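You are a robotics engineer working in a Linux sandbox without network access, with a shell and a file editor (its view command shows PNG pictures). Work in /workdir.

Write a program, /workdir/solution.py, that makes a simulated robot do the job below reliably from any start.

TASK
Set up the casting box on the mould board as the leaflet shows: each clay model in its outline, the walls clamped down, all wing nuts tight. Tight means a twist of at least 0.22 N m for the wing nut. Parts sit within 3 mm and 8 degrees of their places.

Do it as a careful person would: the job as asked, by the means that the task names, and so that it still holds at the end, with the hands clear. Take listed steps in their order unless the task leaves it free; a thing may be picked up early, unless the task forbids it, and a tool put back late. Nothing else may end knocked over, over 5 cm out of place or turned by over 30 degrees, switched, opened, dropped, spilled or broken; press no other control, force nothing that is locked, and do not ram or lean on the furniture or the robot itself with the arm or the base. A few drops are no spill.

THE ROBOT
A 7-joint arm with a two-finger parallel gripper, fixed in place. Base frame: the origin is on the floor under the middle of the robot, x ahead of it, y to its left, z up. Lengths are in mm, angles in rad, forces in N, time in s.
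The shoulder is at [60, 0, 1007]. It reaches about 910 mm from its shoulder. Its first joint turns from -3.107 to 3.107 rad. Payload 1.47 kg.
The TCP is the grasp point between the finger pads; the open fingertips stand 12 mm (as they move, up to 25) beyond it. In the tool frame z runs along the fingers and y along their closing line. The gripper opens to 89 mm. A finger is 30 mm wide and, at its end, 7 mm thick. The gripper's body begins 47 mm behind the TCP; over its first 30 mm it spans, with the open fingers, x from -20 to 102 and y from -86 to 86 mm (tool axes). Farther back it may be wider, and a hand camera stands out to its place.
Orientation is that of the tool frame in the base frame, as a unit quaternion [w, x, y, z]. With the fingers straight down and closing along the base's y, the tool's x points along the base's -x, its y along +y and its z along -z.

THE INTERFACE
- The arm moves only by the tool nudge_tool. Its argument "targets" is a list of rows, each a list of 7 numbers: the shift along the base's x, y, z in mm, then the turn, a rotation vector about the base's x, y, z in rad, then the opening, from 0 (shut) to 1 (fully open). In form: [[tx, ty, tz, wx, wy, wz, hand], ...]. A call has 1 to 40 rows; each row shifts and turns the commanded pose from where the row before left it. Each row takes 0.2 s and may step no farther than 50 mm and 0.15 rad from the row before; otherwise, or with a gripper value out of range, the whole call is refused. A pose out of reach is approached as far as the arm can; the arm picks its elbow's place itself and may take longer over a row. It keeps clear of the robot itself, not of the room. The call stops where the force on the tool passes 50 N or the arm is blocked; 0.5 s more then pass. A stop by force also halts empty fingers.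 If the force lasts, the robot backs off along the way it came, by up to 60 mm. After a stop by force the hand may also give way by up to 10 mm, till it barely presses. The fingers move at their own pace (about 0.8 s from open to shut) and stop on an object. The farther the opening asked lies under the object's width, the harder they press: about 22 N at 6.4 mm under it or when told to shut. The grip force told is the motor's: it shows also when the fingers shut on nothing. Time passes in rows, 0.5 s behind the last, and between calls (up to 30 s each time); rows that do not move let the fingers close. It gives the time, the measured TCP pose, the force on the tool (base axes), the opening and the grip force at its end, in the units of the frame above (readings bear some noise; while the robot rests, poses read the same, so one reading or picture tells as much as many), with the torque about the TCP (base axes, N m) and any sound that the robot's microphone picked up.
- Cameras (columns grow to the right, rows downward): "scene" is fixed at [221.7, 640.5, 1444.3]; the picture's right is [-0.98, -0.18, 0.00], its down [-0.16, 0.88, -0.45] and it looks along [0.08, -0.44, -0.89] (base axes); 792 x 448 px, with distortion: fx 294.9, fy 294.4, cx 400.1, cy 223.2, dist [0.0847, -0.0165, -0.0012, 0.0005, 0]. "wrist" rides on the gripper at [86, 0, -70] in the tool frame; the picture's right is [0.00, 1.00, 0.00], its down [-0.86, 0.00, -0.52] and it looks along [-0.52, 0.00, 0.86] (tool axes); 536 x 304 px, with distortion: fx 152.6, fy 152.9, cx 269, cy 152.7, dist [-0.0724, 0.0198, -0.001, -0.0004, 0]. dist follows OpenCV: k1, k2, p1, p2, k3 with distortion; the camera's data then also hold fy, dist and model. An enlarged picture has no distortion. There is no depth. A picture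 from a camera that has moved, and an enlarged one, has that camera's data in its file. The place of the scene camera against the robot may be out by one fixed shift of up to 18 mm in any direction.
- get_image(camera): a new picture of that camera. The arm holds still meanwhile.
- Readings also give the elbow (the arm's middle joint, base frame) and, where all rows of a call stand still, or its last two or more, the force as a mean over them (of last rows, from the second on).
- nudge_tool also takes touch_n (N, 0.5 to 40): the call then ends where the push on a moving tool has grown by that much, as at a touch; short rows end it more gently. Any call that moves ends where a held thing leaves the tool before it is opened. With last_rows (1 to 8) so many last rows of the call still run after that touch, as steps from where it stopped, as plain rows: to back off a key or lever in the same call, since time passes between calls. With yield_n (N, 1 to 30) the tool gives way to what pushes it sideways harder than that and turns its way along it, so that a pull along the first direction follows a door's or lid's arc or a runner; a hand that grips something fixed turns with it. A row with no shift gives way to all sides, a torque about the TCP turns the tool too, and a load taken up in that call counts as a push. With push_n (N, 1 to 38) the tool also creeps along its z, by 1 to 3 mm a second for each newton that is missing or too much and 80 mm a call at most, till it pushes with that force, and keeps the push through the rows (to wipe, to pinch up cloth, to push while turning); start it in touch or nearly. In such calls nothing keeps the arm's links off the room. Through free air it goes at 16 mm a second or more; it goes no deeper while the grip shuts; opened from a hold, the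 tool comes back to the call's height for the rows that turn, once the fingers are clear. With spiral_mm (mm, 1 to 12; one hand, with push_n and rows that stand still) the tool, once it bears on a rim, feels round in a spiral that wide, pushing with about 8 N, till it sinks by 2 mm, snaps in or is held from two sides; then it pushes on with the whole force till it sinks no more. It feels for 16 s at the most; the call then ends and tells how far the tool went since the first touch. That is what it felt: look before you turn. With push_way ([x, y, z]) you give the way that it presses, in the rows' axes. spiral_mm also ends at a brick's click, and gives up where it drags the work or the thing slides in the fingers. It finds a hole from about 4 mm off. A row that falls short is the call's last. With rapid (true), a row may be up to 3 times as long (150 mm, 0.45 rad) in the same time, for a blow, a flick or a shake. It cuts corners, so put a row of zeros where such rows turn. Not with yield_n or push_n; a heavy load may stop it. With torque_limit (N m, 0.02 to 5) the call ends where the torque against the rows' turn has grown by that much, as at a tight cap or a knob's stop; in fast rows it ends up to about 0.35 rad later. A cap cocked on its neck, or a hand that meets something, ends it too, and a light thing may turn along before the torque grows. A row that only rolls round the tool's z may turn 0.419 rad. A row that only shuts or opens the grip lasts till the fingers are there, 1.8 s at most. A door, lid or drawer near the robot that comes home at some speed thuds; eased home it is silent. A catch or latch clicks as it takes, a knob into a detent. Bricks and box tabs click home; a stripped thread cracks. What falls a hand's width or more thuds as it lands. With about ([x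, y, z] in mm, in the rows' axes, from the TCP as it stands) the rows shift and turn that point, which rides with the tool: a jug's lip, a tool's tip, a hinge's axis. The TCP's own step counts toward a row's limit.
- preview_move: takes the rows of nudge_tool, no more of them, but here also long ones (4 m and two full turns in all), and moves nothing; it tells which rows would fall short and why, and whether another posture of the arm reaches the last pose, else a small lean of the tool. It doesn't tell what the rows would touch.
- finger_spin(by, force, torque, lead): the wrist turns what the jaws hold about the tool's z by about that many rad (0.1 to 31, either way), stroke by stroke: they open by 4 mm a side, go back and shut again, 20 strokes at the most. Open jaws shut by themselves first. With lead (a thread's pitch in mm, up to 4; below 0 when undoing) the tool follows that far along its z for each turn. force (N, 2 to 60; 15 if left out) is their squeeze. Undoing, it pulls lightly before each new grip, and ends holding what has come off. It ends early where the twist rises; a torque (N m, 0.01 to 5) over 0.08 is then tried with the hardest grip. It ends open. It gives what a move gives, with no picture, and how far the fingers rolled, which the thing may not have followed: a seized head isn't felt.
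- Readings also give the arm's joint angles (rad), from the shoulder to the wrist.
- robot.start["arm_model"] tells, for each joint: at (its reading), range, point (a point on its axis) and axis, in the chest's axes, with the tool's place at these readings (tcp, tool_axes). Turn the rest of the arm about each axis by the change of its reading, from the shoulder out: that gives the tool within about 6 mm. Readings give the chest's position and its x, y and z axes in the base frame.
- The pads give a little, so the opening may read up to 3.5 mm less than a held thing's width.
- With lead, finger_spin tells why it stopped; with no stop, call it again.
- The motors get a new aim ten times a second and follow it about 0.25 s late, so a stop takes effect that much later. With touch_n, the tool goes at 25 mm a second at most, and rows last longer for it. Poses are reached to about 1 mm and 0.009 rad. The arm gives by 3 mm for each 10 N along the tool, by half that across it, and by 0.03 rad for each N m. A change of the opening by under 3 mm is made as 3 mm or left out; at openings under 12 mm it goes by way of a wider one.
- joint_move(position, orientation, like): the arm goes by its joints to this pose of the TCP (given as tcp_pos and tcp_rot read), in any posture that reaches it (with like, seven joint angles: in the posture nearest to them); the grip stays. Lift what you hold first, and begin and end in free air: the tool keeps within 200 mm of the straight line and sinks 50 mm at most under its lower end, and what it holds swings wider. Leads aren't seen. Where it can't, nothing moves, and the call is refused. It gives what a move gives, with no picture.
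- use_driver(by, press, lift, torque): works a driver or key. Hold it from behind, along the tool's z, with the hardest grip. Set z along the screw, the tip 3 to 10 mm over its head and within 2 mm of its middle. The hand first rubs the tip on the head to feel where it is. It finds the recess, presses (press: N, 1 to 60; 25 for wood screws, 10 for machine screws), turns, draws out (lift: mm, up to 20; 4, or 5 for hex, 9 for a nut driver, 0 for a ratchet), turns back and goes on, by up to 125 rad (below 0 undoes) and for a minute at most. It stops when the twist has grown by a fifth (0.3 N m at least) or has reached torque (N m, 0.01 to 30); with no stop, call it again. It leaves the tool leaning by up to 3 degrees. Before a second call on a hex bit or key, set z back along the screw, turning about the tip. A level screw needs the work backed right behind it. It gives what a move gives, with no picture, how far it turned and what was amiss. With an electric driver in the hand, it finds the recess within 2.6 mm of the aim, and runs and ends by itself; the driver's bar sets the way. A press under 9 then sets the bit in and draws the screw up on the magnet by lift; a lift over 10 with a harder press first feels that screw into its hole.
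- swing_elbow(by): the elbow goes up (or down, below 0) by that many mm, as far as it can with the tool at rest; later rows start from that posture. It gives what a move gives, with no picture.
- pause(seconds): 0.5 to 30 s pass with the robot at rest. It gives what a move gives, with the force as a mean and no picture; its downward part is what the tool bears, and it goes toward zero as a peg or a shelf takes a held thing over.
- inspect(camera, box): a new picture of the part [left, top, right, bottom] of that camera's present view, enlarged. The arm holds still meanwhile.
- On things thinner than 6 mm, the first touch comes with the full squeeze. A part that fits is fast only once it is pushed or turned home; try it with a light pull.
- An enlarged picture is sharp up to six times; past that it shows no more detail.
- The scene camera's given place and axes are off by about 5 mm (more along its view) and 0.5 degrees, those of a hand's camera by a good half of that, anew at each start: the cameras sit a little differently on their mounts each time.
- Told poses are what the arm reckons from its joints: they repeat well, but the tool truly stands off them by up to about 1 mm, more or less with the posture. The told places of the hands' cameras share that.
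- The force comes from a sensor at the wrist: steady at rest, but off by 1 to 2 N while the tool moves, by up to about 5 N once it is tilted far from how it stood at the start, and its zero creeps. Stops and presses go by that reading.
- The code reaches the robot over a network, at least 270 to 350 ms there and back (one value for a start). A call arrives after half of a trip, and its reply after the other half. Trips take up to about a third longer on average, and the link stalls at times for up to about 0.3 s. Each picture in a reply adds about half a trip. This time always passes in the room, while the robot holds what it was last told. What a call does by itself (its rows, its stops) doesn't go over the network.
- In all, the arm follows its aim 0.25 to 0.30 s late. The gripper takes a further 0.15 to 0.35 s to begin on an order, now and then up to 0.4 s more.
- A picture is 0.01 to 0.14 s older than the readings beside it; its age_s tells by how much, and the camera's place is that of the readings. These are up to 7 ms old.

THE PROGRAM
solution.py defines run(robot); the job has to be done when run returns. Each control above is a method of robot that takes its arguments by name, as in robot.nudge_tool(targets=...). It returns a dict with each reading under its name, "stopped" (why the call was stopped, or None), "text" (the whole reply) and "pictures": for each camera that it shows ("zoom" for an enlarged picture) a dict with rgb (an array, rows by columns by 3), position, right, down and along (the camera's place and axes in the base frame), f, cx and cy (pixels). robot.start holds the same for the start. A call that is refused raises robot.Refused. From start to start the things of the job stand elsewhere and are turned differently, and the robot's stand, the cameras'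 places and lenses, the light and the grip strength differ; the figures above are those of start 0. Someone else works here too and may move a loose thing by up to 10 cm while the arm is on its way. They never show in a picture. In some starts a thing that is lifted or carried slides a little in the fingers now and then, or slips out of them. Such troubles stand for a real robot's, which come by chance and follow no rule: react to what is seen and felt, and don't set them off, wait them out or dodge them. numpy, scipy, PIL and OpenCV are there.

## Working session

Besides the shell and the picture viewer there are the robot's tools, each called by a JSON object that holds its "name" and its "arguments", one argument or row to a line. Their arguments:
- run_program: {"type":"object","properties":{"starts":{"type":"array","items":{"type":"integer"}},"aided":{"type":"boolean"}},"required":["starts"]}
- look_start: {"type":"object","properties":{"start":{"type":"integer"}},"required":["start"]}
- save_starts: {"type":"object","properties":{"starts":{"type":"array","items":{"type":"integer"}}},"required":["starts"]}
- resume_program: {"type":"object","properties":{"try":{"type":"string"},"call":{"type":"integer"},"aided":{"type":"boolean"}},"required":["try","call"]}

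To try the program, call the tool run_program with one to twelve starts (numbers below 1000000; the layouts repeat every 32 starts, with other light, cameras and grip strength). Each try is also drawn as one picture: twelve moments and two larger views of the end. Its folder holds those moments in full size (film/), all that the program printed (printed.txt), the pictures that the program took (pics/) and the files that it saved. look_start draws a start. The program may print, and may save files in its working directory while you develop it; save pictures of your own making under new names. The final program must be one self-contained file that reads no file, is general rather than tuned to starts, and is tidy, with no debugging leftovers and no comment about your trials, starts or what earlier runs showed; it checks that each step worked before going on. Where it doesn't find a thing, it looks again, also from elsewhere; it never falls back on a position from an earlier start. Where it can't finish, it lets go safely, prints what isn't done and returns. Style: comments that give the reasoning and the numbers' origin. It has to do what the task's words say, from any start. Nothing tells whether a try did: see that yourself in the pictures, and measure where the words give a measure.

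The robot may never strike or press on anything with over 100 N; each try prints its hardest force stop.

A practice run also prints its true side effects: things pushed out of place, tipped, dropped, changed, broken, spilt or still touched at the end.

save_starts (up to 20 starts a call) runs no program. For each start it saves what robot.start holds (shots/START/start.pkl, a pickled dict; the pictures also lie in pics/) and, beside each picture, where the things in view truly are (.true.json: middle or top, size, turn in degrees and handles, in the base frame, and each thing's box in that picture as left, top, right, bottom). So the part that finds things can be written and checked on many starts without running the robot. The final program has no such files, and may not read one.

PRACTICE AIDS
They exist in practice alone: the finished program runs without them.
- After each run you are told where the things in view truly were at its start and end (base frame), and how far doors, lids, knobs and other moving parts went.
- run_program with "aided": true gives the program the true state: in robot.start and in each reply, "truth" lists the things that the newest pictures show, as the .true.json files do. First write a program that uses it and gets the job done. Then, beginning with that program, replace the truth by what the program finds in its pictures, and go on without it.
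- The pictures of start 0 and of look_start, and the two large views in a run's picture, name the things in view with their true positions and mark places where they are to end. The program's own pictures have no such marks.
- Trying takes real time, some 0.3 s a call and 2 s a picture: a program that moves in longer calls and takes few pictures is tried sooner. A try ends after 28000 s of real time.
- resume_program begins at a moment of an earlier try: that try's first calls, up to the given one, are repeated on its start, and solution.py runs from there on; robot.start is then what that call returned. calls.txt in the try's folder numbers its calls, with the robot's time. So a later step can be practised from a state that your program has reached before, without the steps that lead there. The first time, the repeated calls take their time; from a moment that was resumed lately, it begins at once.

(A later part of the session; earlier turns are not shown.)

View /workdir/pics/a.png

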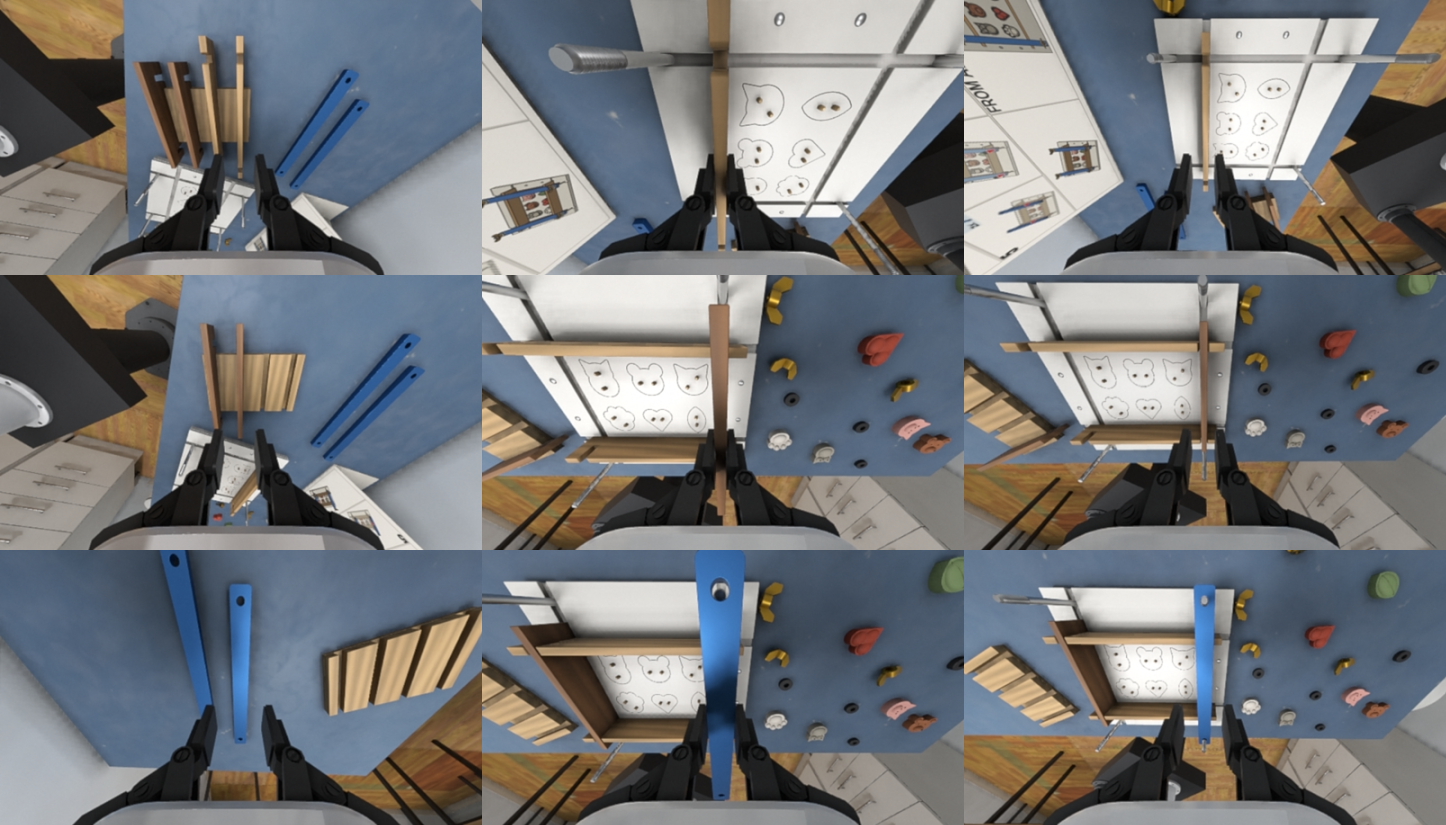

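```bash
cd /workdir && ls && ls dev runs && cat mk.sh && cat dev/p1.py
```

```text
dev
mk.sh
mont.py
pics
runs
shots
solution.py
start0
t1.py
dev:
base.py
cal0.pkl
cal0.py
e1.py
mont.py
p1.py
p2.py
p3.py
t2.py
t3.py
t4.py
t5.py
t6.py
t7.py
t8.py
util.py
x0.py

runs:
002_start0
003_start0
004_start0
005_start0
006_start0
007_start0
008_start0
009_start0
cd /workdir; cat dev/p1.py dev/p2.py dev/p3.py dev/x0.py dev/e1.py > solution.py; python3 -c "import solution"
import cv2
import numpy as np
from scipy import ndimage
from scipy.spatial.transform import Rotation

# ---------------------------------------------------------------------------
# Poses are 4 x 4 matrices; lengths are in mm, angles in rad.
# ---------------------------------------------------------------------------
UP = np.array([0.0, 0.0, 1.0])


def pose(p=(0, 0, 0), turn=(0, 0, 0)):
    """The pose at p, turned by the rotation vector turn."""
    T = np.eye(4)
    T[:3, :3] = Rotation.from_rotvec(turn).as_matrix()
    T[:3, 3] = p
    return T


def flat(x, y, z, yaw=0.0):
    return pose((x, y, z), (0, 0, yaw))


def inv(T):
    return np.linalg.inv(T)


def apply(T, points):
    return np.asarray(points, float) @ T[:3, :3].T + T[:3, 3]


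def rotvec(T):
    return Rotation.from_matrix(T[:3, :3]).as_rotvec()


def yaw_of(T):
    return np.arctan2(T[1, 0], T[0, 0])


def lean_of(T):
    """The angle between a pose's z axis and the vertical."""
    return np.arccos(np.clip(T[2, 2], -1, 1))


def wrap(angle, period=2 * np.pi):
    return (angle + period / 2) % period - period / 2


def unit(v):
    v = np.asarray(v, float)
    return v / np.maximum(np.linalg.norm(v, axis=-1, keepdims=True), 1e-9)


def shifted(T, shift):
    """T moved by a shift in the outer frame."""
    return pose(shift) @ T


def stepped(T, step, axes):
    """T shifted by step[:3] and turned about its origin by step[3:], both given in axes."""
    out = T.copy()
    out[:3, :3] = Rotation.from_rotvec(axes @ step[3:]).as_matrix() @ T[:3, :3]
    out[:3, 3] += axes @ step[:3]
    return out


def difference(T, start, axes):
    """The step that leads from start to T (the inverse of stepped)."""
    return np.r_[axes.T @ (T[:3, 3] - start[:3, 3]), axes.T @ rotvec(T @ inv(start))]


# ---------------------------------------------------------------------------
# Shapes: unions of convex prisms, with the edges that a camera can see.
# ---------------------------------------------------------------------------
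def oval(x, y, a, b=None, sides=40):
    t = np.linspace(0, 2 * np.pi, sides, endpoint=False)
    return np.c_[x + a * np.cos(t), y + (b or a) * np.sin(t)]


def rect(x0, x1, y0, y1):
    return np.array([[x0, y0], [x1, y0], [x1, y1], [x0, y1]], float)


def mirrored(*polygons):
    """The polygons and their mirror images across x = 0."""
    return [np.array(p, float) * (s, 1) for p in polygons for s in (1, -1)]


# Stands a prism that is drawn in x and y up, so that its drawing lies in x and z.
STANDING = pose(turn=(np.pi / 2, 0, 0))


class Shape:
    def __init__(self, prisms, holes=(), step=1.5, bevel=0.0):
        """prisms: (convex polygon, from z, to z[, frame]); holes: rims as (x, y, z, radius, facing).

        The edges are sampled every step mm. bevel is how far rounding sets an edge back.
        """
        self.hulls, self.corners, samples = [], [], []
        for polygon, z0, z1, *frame in prisms:
            samples.append(self._add_prism(np.array(polygon, float), z0, z1, *frame or [np.eye(4)], step))
        samples = np.vstack(samples)
        point, _, face_a, face_b = np.split(samples[:, :12], 4, axis=1)
        # An edge that lies inside the union or flush in a neighbour's face doesn't show.
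        buried = self.holds(point + 0.2 * face_a - 0.1 * face_b) | self.holds(point + 0.2 * face_b - 0.1 * face_a)
        samples[:, :3] -= bevel * unit(face_a + face_b) * samples[:, 12:]
        samples = [samples[~buried]]
        for x, y, z, radius, facing in holes:
            t = np.linspace(0, 2 * np.pi, 28, endpoint=False)
            out = np.c_[np.cos(t), np.sin(t), 0 * t]
            face = np.tile(facing * UP, (len(t), 1))
            samples.append(np.c_[(x, y, z) + radius * out, np.cross(UP, out), face, face, 1 + 0 * t])
        samples = np.vstack(samples)
        self.point, self.tangent, self.face_a, self.face_b = np.split(samples[:, :12], 4, axis=1)
        self.sharp = samples[:, 12] > 0
        self.bevel = bevel
        self.vertices = np.vstack(self.corners)
        self.middle = (self.vertices.min(0) + self.vertices.max(0)) / 2

    def _add_prism(self, a, z0, z1, frame, step):
        if cv2.contourArea(a.astype(np.float32), True) < 0:
            a = a[::-1]
        low, high = (np.c_[a, np.full(len(a), z)] for z in (z0, z1))
        side = unit(np.cross(np.roll(low, -1, 0) - low, UP))
        edges = []
        for i in range(len(a)):
            j = (i + 1) % len(a)
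            # Sides that meet at under 25 degrees stand for one curved face.
            edges += [(low[i], low[j], side[i], -UP, 1), (high[i], high[j], side[i], UP, 1),
                      (low[j], high[j], side[i], side[j], side[i] @ side[j] < 0.9)]
        samples = []
        for p, q, face_a, face_b, sharp in edges:
            n = max(1, round(np.linalg.norm(q - p) / step))
            points = apply(frame, p + (np.arange(n)[:, None] + 0.5) / n * (q - p))
            ways = np.array([unit(q - p), face_a, face_b]) @ frame[:3, :3].T
            samples.append(np.c_[points, np.tile(np.r_[ways.ravel(), sharp], (n, 1))])
        normals = np.vstack([side, UP, -UP]) @ frame[:3, :3].T
        self.hulls.append((normals, (normals * apply(frame, np.vstack([low, high[0], low[0]]))).sum(1)))
        self.corners.append(apply(frame, np.vstack([low, high])))
        return np.vstack(samples)

    def depth(self, points):
        """How far points lie inside the shape; below 0 outside (there at most the true distance)."""
        return np.max([(d - points @ n.T).min(1) for n, d in self.hulls], axis=0)

    def holds(self, points):
        return self.depth(points) > 0

    def hides(self, points, eye, margin):
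        """Which points the shape, grown by margin, hides from the eye (all in its own frame)."""
        ray, hidden = eye - points, np.zeros(len(points), bool)
        for normals, offsets in self.hulls:
            rate = ray @ normals.T + 1e-9
            cut = (offsets + margin - points @ normals.T) / rate
            enter = np.where(rate < 0, cut, 0).max(1).clip(0)
            hidden |= np.where(rate > 0, cut, 1).min(1).clip(None, 1) > enter
        return hidden

    def edges_seen(self, T, picture, screens=()):
        """Indices of the edge samples that show in a picture with the shape at T.

        screens: other things, as (shape, pose), that may stand in the way.
        """
        eye = apply(inv(T), picture.eye)
        ray = eye - self.point
        front_a, front_b = (ray * self.face_a).sum(1) > 0, (ray * self.face_b).sum(1) > 0
        seen = np.where(self.sharp, front_a | front_b, front_a != front_b)
        seen = np.flatnonzero(seen & picture.shows(apply(T, self.point), 4))
        seen = seen[~self.hides(self.point[seen], eye, -0.15 - self.bevel)]
        for shape, place in screens:
            to_screen = inv(place)
            seen = seen[~shape.hides(apply(to_screen @ T, self.point[seen]), apply(to_screen, picture.eye), 0.7)]
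        return seen

    def silhouette(self, T, picture, mask=None):
        mask = np.zeros(picture.rgb.shape[:2], np.uint8) if mask is None else mask
        for corners in self.corners:
            points = apply(T, corners)
            if (picture.local(points)[:, 2] > 5).all():
                hull = cv2.convexHull(picture.project(points).clip(-4000, 4000).astype(np.float32))
                cv2.fillConvexPoly(mask, np.round(hull * 16).astype(np.int32), 1, shift=4)
        return mask


# ---------------------------------------------------------------------------
# Pictures, and fitting shapes to the edges in them.
# ---------------------------------------------------------------------------
def told_camera(data):
    T = np.eye(4)
    u, _, v = np.linalg.svd(np.array([data["right"], data["down"], data["along"]]).T)
    T[:3, :3], T[:3, 3] = u @ v, data["position"]
    return T


class Picture:
    def __init__(self, data, correction):
        """correction: the camera's true pose in the frame of its told pose."""
        self.rgb = data["rgb"]
        self.f = np.array([data["f"], data.get("fy", data["f"])])
        self.centre = np.array([data["cx"], data["cy"]]) - 0.5    # told from the first pixel's corner
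        self.dist = data.get("dist")
        self.told = told_camera(data)
        self.correct(correction)
        # The square root evens out the contrast of edges in light and in shade.
        self.tone = cv2.GaussianBlur(np.sqrt(self.rgb.astype(np.float32) + 8), (0, 0), 0.9)
        self._tensors = {}

    def correct(self, correction):
        self.camera = self.told @ correction
        self.eye = self.camera[:3, 3]

    def local(self, points):
        return (points - self.eye) @ self.camera[:3, :3]

    def project(self, points):
        X = self.local(np.asarray(points, float))
        xy = X[..., :2] / np.maximum(X[..., 2:], 1e-3)
        if self.dist is not None:
            k1, k2, p1, p2, k3 = self.dist
            x, y = xy[..., 0].clip(-4, 4), xy[..., 1].clip(-4, 4)
            r2 = x * x + y * y
            k = 1 + r2 * (k1 + r2 * (k2 + r2 * k3))
            k = np.where(r2 < 5, k, 9)    # the lens polynomial means nothing far outside the view
            xy = np.stack([x * k + 2 * p1 * x * y + p2 * (r2 + 2 * x * x),
                           y * k + 2 * p2 * x * y + p1 * (r2 + 2 * y * y)], -1)
        return xy * self.f + self.centre

    def ground(self, pixels, z):
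        """Where the rays through pixels of an enlarged picture meet the height z."""
        xy = (np.asarray(pixels, float) - self.centre) / self.f
        ray = np.concatenate([xy, np.ones_like(xy[..., :1])], -1) @ self.camera[:3, :3].T
        return self.eye + ray * (z - self.eye[2]) / np.minimum(ray[..., 2:], -1e-3)

    def shows(self, points, border=0):
        uv = self.project(points)
        size = np.array(self.rgb.shape[1::-1])
        return (self.local(points)[..., 2] > 5) & (uv >= border).all(-1) & (uv <= size - 1 - border).all(-1)

    def pixels_per_mm(self, points):
        return self.f[0] / self.local(points)[..., 2]

    def sample(self, image, pixels):
        uv = pixels.astype(np.float32)
        return cv2.remap(image, uv[..., 0], uv[..., 1], cv2.INTER_LINEAR, borderMode=cv2.BORDER_REPLICATE)

    def across(self, points, tangents):
        """The pixels of edge points and the edges' normals in the picture."""
        uv = self.project(points)
        return uv, unit(self.project(points + 0.2 * tangents) - uv)[:, ::-1] * (1, -1)

    def edge_score(self, pixels, normals, blur):
        """From 0 to 1: how well the picture, blurred by so many pixels, shows an edge with this normal."""
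        blur = max(1, round(blur))
        if blur not in self._tensors:
            tone = cv2.GaussianBlur(self.tone, (0, 0), blur)
            gx, gy = (cv2.Sobel(tone, -1, i, 1 - i, scale=blur / 8) for i in (1, 0))
            self._tensors[blur] = np.dstack([(gx * gx).sum(2), (gx * gy).sum(2), (gy * gy).sum(2)])
        xx, xy, yy = np.moveaxis(self.sample(self._tensors[blur], pixels), -1, 0)
        nx, ny = normals.T
        over = xx * nx * nx + 2 * xy * nx * ny + yy * ny * ny
        strength = (np.sqrt(over.clip(0)) - 1.5 * np.sqrt((xx + yy - over).clip(0))).clip(0)
        return strength / (strength + 0.3)

    def find_edges(self, points, tangents, reach, lines=False):
        """Looks reach mm to both sides of predicted edge points (or of thin dark lines).

        Returns the pixels found, the normals, and a weight from 0 to 1 for each.
        """
        uv, normals = self.across(points, tangents)
        span = np.maximum(reach * self.pixels_per_mm(points), 2.0)
        steps = np.arange(-np.ceil(span.max()) - 2, np.ceil(span.max()) + 2.1, 0.5)
        profile = self.sample(self.tone, uv[:, None] + steps[:, None] * normals[:, None])
        if lines:
            strength = ndimage.gaussian_filter1d(profile.mean(2), 2.0, axis=1, order=2).clip(0) * 16
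        else:
            strength = np.linalg.norm(np.gradient(profile, axis=1), axis=2) * 2
        left, mid, right = strength[:, :-2], strength[:, 1:-1], strength[:, 2:]
        near = np.exp(-(steps[1:-1] / span[:, None]) ** 2) * (np.abs(steps[1:-1]) <= span[:, None])
        merit = (mid >= left) & (mid > right) & (mid > 0.08)
        merit = merit * mid / (mid + 0.4) * near
        best = (np.arange(len(uv)), merit.argmax(1))
        left, mid, right = left[best], mid[best], right[best]
        offset = steps[1:-1][best[1]] + 0.25 * (right - left) / np.maximum(2 * mid - left - right, 1e-6)
        weight = np.where(merit[best] > 0, mid / (mid + 0.2), 0)
        return uv + np.where(weight > 0, offset, 0)[:, None] * normals, normals, weight


class Fit:
    """A fitted pose. support: the share of the edges in view that were found where it puts them."""

    def __init__(self, T, support, count):
        self.T, self.support, self.count = T, support, count


def refine(shape, T, pictures, spread, axes=np.eye(3), expected=None, screens=(),
           reaches=(2.5, 1.8, 1.2, 0.8, 0.6, 0.5)):
    """Gauss-Newton fit of a shape's edges, starting at T and searching ever less far.

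    spread: how far the pose may be from expected (three shifts and three turns, in axes).
    """
    expected = T if expected is None else expected
    nudges = np.diag([0.1] * 3 + [0.002] * 3)
    support = count = 0
    for reach in reaches:
        matches = []
        for picture in pictures:
            seen = shape.edges_seen(T, picture, screens)
            if len(seen):
                points = apply(T, shape.point[seen])
                found = picture.find_edges(points, shape.tangent[seen] @ T[:3, :3].T, reach)
                matches.append((picture, shape.point[seen], picture.pixels_per_mm(points), *found))
        if not matches:
            return Fit(T, 0, 0)

        def misses(T):
            return np.concatenate([((p.project(apply(T, points)) - uv) * normals).sum(1) / scale
                                   for p, points, scale, uv, normals, _ in matches])

        trust = np.concatenate([m[-1] for m in matches])
        for _ in range(2):
            miss = misses(T)
            J = np.array([(misses(stepped(T, n, axes)) - miss) / n.sum() for n in nudges]).T
            # Neighbouring samples share their errors, so each counts as good to 0.5 mm only.
            weight = trust / (1 + (miss / (0.4 * reach)) ** 2) / 0.5 ** 2
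            prior = 1 / np.square(spread)
            step = -np.linalg.solve(J.T * weight @ J + np.diag(prior),
                                    J.T @ (weight * miss) + prior * difference(T, expected, axes))
            T = stepped(T, step, axes)
        support, count = np.mean((trust > 0.3) & (np.abs(misses(T)) < 0.45)), len(trust)
    return Fit(T, support, count)


def sweep(shape, poses, shifts, pictures, blur, screens=(), keep=3):
    """Tries each pose with each shift on pictures blurred by blur mm; gives the best poses, shifted."""
    results = []
    for T in poses:
        total, count = np.zeros(len(shifts)), 0
        for picture in pictures:
            seen = shape.edges_seen(T, picture, screens)
            seen = seen[::max(1, len(seen) // 120)]
            if len(seen):
                points = apply(T, shape.point[seen])
                _, normals = picture.across(points, shape.tangent[seen] @ T[:3, :3].T)
                scale = picture.pixels_per_mm(points).mean()
                total += picture.edge_score(picture.project(points + shifts[:, None]), normals, blur * scale).sum(1)
                count += len(seen)
        results.append((total.max() / (count + 10), shifted(T, shifts[total.argmax()])))
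    return [T for _, T in sorted(results, key=lambda r: -r[0])[:keep]]


def grid(a, b, half_a, half_b, step):
    """Shifts along the directions a and b."""
    i, j = np.meshgrid(*(step * np.arange(-int(h / step), int(h / step) + 1) for h in (half_a, half_b)))
    return i.reshape(-1, 1) * np.asarray(a, float) + j.reshape(-1, 1) * np.asarray(b, float)
```

```bash
cd /workdir && cat dev/p2.py dev/p3.py
```

```text
# ---------------------------------------------------------------------------
# The kit. Its sizes were measured in close-ups from the hand camera.
# Board frame: origin in the middle of its top, x along the long grooves,
# y toward the row of animals.
# ---------------------------------------------------------------------------
BOARD_HALF, BOARD_THICK = (142.0, 137.0), 18.0
GROOVE_X, GROOVE_Y, GROOVE_HALF, GROOVE_DEPTH = 100.0, 72.0, 5.25, 6.0
STUD_Y, STUD_TOP = 118.0, 84.2
STUDS = [(sx * GROOVE_X, sy * STUD_Y) for sy in (1, -1) for sx in (-1, 1)]
MODEL_THICK, WALL_HEIGHT, BAR_THICK, WASHER_THICK = 12.0, 52.0, 12.0, 8.0
WALL_TOP = WALL_HEIGHT - GROOVE_DEPTH
NUT_HEIGHT, NUT_SPAN, NUT_HUB = 21.0, 42.0, 8.0
PITCH = 1.25    # the studs are M8


def leaf_outline():
    t = np.linspace(-1, 1, 25)[:-1]
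    half = np.c_[12.8 * (1 - t * t) ** 0.75, 22.8 * t]
    return [np.vstack([half, -half])]


# Each model's place on the board and the convex pieces of its outline.
MODELS = {
    "owl": ((-60, 32), [oval(0, -6, 17), oval(0, 9, 16, 11)] + mirrored([(15.6, 23.6), (15.4, 11), (5.2, 18)])),
    "bear": ((0, 32), [oval(0, -3, 19, 17)] + mirrored(oval(14, 13, 7, sides=24))),
    "pig": ((60, 32), [oval(0, -2, 19, 17)] + mirrored([(19.8, 19.6), (17.4, 4), (4.3, 13)])),
    "paw": ((-60, -32), [oval(0, -6.2, 17, 14), rect(-12, 12, 0, 13)]
            + mirrored(oval(14.8, 5.6, 6.7, 7.8, 24), oval(6, 14.7, 6.2, 6.9, 24))),
    "heart": ((0, -32), [np.array([(0, -20.9), (18, -0.1), (0, 7), (-18, -0.1)])] + mirrored(oval(9.5, 7, 11))),
    "leaf": ((60, -32), leaf_outline()),
}


def wall_shape(half_length, slot, slots_up):
    """A 9 mm board with two slots, 10.7 mm wide and half its height deep, chamfered at their mouths."""
    a, b, c, h = slot - 5.35, slot + 5.35, 2.0, WALL_HEIGHT
    pieces = [np.array([(-a, 0), (a, 0), (a, h - c), (a - c, h), (c - a, h), (-a, h - c)]),
              rect(-half_length, half_length, 0, 25.4)]
    pieces += mirrored([(b, 0), (half_length, 0), (half_length, h), (b + c, h), (b, h - c)])
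    return Shape([(p if slots_up else (0, h) + p * (1, -1), -4.5, 4.5, STANDING) for p in pieces],
                 step=2.0, bevel=0.3)


def bar_shape():
    t = np.linspace(0, np.pi / 2, 6)
    corner = np.c_[128.5 + 4.5 * np.cos(t), 7.5 + 4.5 * np.sin(t)]
    outline = np.vstack([corner, corner[::-1] * (-1, 1), -corner, corner[::-1] * (1, -1)])
    return Shape([(outline, 0, BAR_THICK)], [(s * STUD_Y, 0, BAR_THICK, 4.75, 1) for s in (1, -1)],
                 step=2.5, bevel=0.15)


def nut_shape():
    """The origin is in the middle of the hub's foot, the wings spread along x."""
    wing = [(7, 1), (12.1, 2), (NUT_SPAN / 2, 9.9), (NUT_SPAN / 2, NUT_HEIGHT), (12.9, NUT_HEIGHT), (7, 11)]
    return Shape([(oval(0, 0, NUT_HUB, sides=28), 0, 10.9)] + [(w, -2, 2, STANDING) for w in mirrored(wing)],
                 [(0, 0, 0, 4.25, -1), (0, 0, 10.9, 4.25, 1)], step=1.0, bevel=0.15)


def board_shape():
    def fields(half, groove):
        return [(-half, -groove - GROOVE_HALF), (GROOVE_HALF - groove, groove - GROOVE_HALF),
                (groove + GROOVE_HALF, half)]

    x, y = BOARD_HALF
    prisms = [(rect(-x, x, -y, y), -BOARD_THICK, -GROOVE_DEPTH)]
    prisms += [(rect(*a, *b), -BOARD_THICK, 0) for a in fields(x, GROOVE_X) for b in fields(y, GROOVE_Y)]
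    return Shape(prisms, step=3.0, bevel=0.3)


SHAPES = {name: Shape([(p, 0, MODEL_THICK) for p in pieces]) for name, (_, pieces) in MODELS.items()}
SHAPES.update({
    "long wall": wall_shape(124.0, GROOVE_X, True),
    "short wall": wall_shape(96.0, GROOVE_Y, False),
    "bar": bar_shape(),
    "washer": Shape([(oval(0, 0, 11), 0, WASHER_THICK)], [(0, 0, WASHER_THICK, 4.6, 1)], bevel=0.3),
    "nut": nut_shape(),
})
BOARD = board_shape()
# A stud ends in a 1 mm chamfer.
STUD = Shape([(oval(0, 0, 3.95, sides=20), 0, STUD_TOP - 1)], [(0, 0, STUD_TOP, 3.0, 1)], step=2.0)


def printed_outlines():
    """Points and tangents of the lines printed on the board, which run 1.5 mm outside the models."""
    points, tangents = [], []
    for name, (place, _) in MODELS.items():
        shape = SHAPES[name]
        foot = np.flatnonzero(shape.face_b[:, 2] < -0.5)
        line = shape.point[foot] + 1.5 * shape.face_a[foot]
        clear = np.linalg.norm(line[:, None] - shape.point[foot], axis=2).min(1) > 1.45
        points.append(line[clear] + (*place, 0))
        tangents.append(shape.tangent[foot][clear])
    return np.vstack(points), np.vstack(tangents)


OUTLINES, OUTLINE_TANGENTS = printed_outlines()


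# ---------------------------------------------------------------------------
# The hand and the arm.
# ---------------------------------------------------------------------------
FULL_GAP = 88.7
FINGERS_DOWN = pose(turn=(0, np.pi, 0))


def tip_length(gap):
    """How far the fingertips stand beyond the TCP: they swing on 55 mm links, from 12 out to 25 mm."""
    return np.sqrt(55.0 ** 2 - (gap / 2 - 8.9) ** 2) - 30.0


class Failed(Exception):
    """A step didn't work."""


class Arm:
    def __init__(self, robot):
        self.robot = robot
        self._read(robot.start)
        self.hand = min(1.0, self.gap / FULL_GAP)
        model, chest = robot.start["arm_model"], np.array(robot.start["chest position"])
        self.zero, self.limits = np.array(model["at"]), np.array(model["range"])
        self.points, self.axes = np.array(model["point"]) + chest, unit(model["axis"])
        self.shoulder = self.points[0]
        self.home = pose(np.array(model["tcp"]) + chest)
        self.home[:3, :3] = Rotation.from_matrix(np.array(model["tool_axes"]).T).as_matrix()

    def _read(self, reply):
        w, x, y, z = reply["tcp_rot"]
        self.T = pose(reply["tcp_pos"], Rotation.from_quat([x, y, z, w]).as_rotvec())
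        self.gap, self.joints = reply["finger_gap"], np.array(reply["joint angles"])
        self.force, self.torque = np.array(reply["force"]), np.array(reply["wrist_torque"])
        self.stopped, self.text = reply["stopped"], reply["text"]
        return reply

    def call(self, control, **arguments):
        return self._read(getattr(self.robot, control)(**arguments))

    # A tool pose is described by the bearing, radius and height of the TCP about the shoulder,
    # the wrist's angle, and the lean from the vertical. Paths that are straight in these
    # keep the same distance from the robot and never cross the wrist's end stop.
    def polar(self, T):
        x, y = T[:2, 3] - self.shoulder[:2]
        bearing, axis = np.arctan2(y, x), np.cross(-UP, T[:3, 2])
        lean = unit(axis) * np.arctan2(np.linalg.norm(axis), -T[2, 2])
        yaw = yaw_of(pose(turn=-lean) @ T @ FINGERS_DOWN)
        return np.r_[bearing, np.hypot(x, y), T[2, 3], wrap(bearing - yaw - np.pi), lean[:2]]

    def cartesian(self, polar):
        bearing, radius, z, wrist, *lean = polar
        x, y = self.shoulder[:2] + radius * np.array([np.cos(bearing), np.sin(bearing)])
        return pose((x, y, z), (*lean, 0)) @ flat(0, 0, 0, bearing - wrist - np.pi) @ FINGERS_DOWN

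    def radius(self, point):
        return np.linalg.norm(point[:2] - self.shoulder[:2])

    def posture(self, T):
        """The joints for a tool pose with the elbow straight up (third joint at 0); None if out of reach."""
        bearing, radius, _, wrist, *_ = self.polar(T)
        bend = np.interp(radius, (200, 700), (2.9, 0.9))
        q = np.array([bearing, 1.35 - 0.6 * bend, 0, bend, 0, 1.0, wrist])
        for _ in range(25):
            turns = Rotation.from_rotvec(self.axes * (q - self.zero)[:, None]).as_matrix()
            chain, axes, points = np.eye(4), [], []
            for R, axis, point in zip(turns, self.axes, self.points):
                axes.append(chain[:3, :3] @ axis)
                points.append(apply(chain, point))
                chain = chain @ np.vstack([np.c_[R, point - R @ point], (0, 0, 0, 1)])
            tool = chain @ self.home
            # Lengths count in units of 300 mm, about a link, to be of a size with the angles.
            error = difference(T, tool, np.eye(3)) / (300, 300, 300, 1, 1, 1)
            if np.linalg.norm(error) < 1e-3:
                inside = (q > self.limits[:, 0] + 0.02).all() and (q < self.limits[:, 1] - 0.02).all()
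                return q if inside and q[3] > 0.6 else None    # the arm is stretched straight at 0.4
            J = np.c_[np.cross(axes, tool[:3, 3] - points) / 300, axes].T
            J[:, 2] = 0
            q = q + np.clip(J.T @ np.linalg.solve(J @ J.T + 1e-3 * np.eye(6), error), -0.4, 0.4)
        return None

    def path(self, start, target, step=45.0, turn=0.135):
        """The poses after start on the way to target."""
        a, b = self.polar(start), self.polar(target)
        b[0] = a[0] + wrap(b[0] - a[0])
        length = np.linalg.norm(target[:3, 3] - start[:3, 3])
        if length < 80 and np.linalg.norm(rotvec(target @ inv(start))) < 0.3:
            way = difference(target, start, np.eye(3))
            n = int(max(length / step, np.linalg.norm(way[3:]) / turn)) + 1
            return [stepped(start, way * (i + 1) / n, np.eye(3)) for i in range(n)]
        d = b - a
        length = np.linalg.norm([d[0] * max(a[1], b[1]), d[1], d[2]])
        n = int(max(length / step, np.hypot(d[0] - d[3], 1.5 * np.linalg.norm(d[4:])) / turn) * 1.05) + 1
        return [self.cartesian(a + d * (i + 1) / n) for i in range(n)]

    def rows(self, steps, **options):
        rows = [[*map(float, step), float(self.hand)] for step in steps]
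        for i in range(0, len(rows), 40):
            self.call("nudge_tool", targets=rows[i:i + 40], **options)
            if self.stopped:
                break

    def follow(self, poses, rest=2, **options):
        """Moves through the poses; rest rows at the end let the lagging motors arrive."""
        steps = [difference(b, a, np.eye(3)) for a, b in zip([self.T] + poses, poses)]
        self.rows(steps + [np.zeros(6)] * rest, **options)

    def move(self, target, step=45.0, turn=0.135, **options):
        self.follow(self.path(self.T, target, step, turn), **options)

    def error(self, target):
        way = difference(target, self.T, np.eye(3))
        return np.linalg.norm(way[:3]), np.linalg.norm(way[3:])

    def set_gap(self, gap):
        self.hand = float(np.clip(gap / FULL_GAP, 0, 1))
        self.rows([np.zeros(6)] * 2)

    def straighten(self):
        """Brings the elbow back over the arm's plane; the tool stays where it is."""
        q = self.posture(self.T)
        if q is not None:
            x, y, z, w = Rotation.from_matrix(self.T[:3, :3]).as_quat()
            self.call("joint_move", position=self.T[:3, 3].tolist(), orientation=[w, x, y, z], like=q.tolist())
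```

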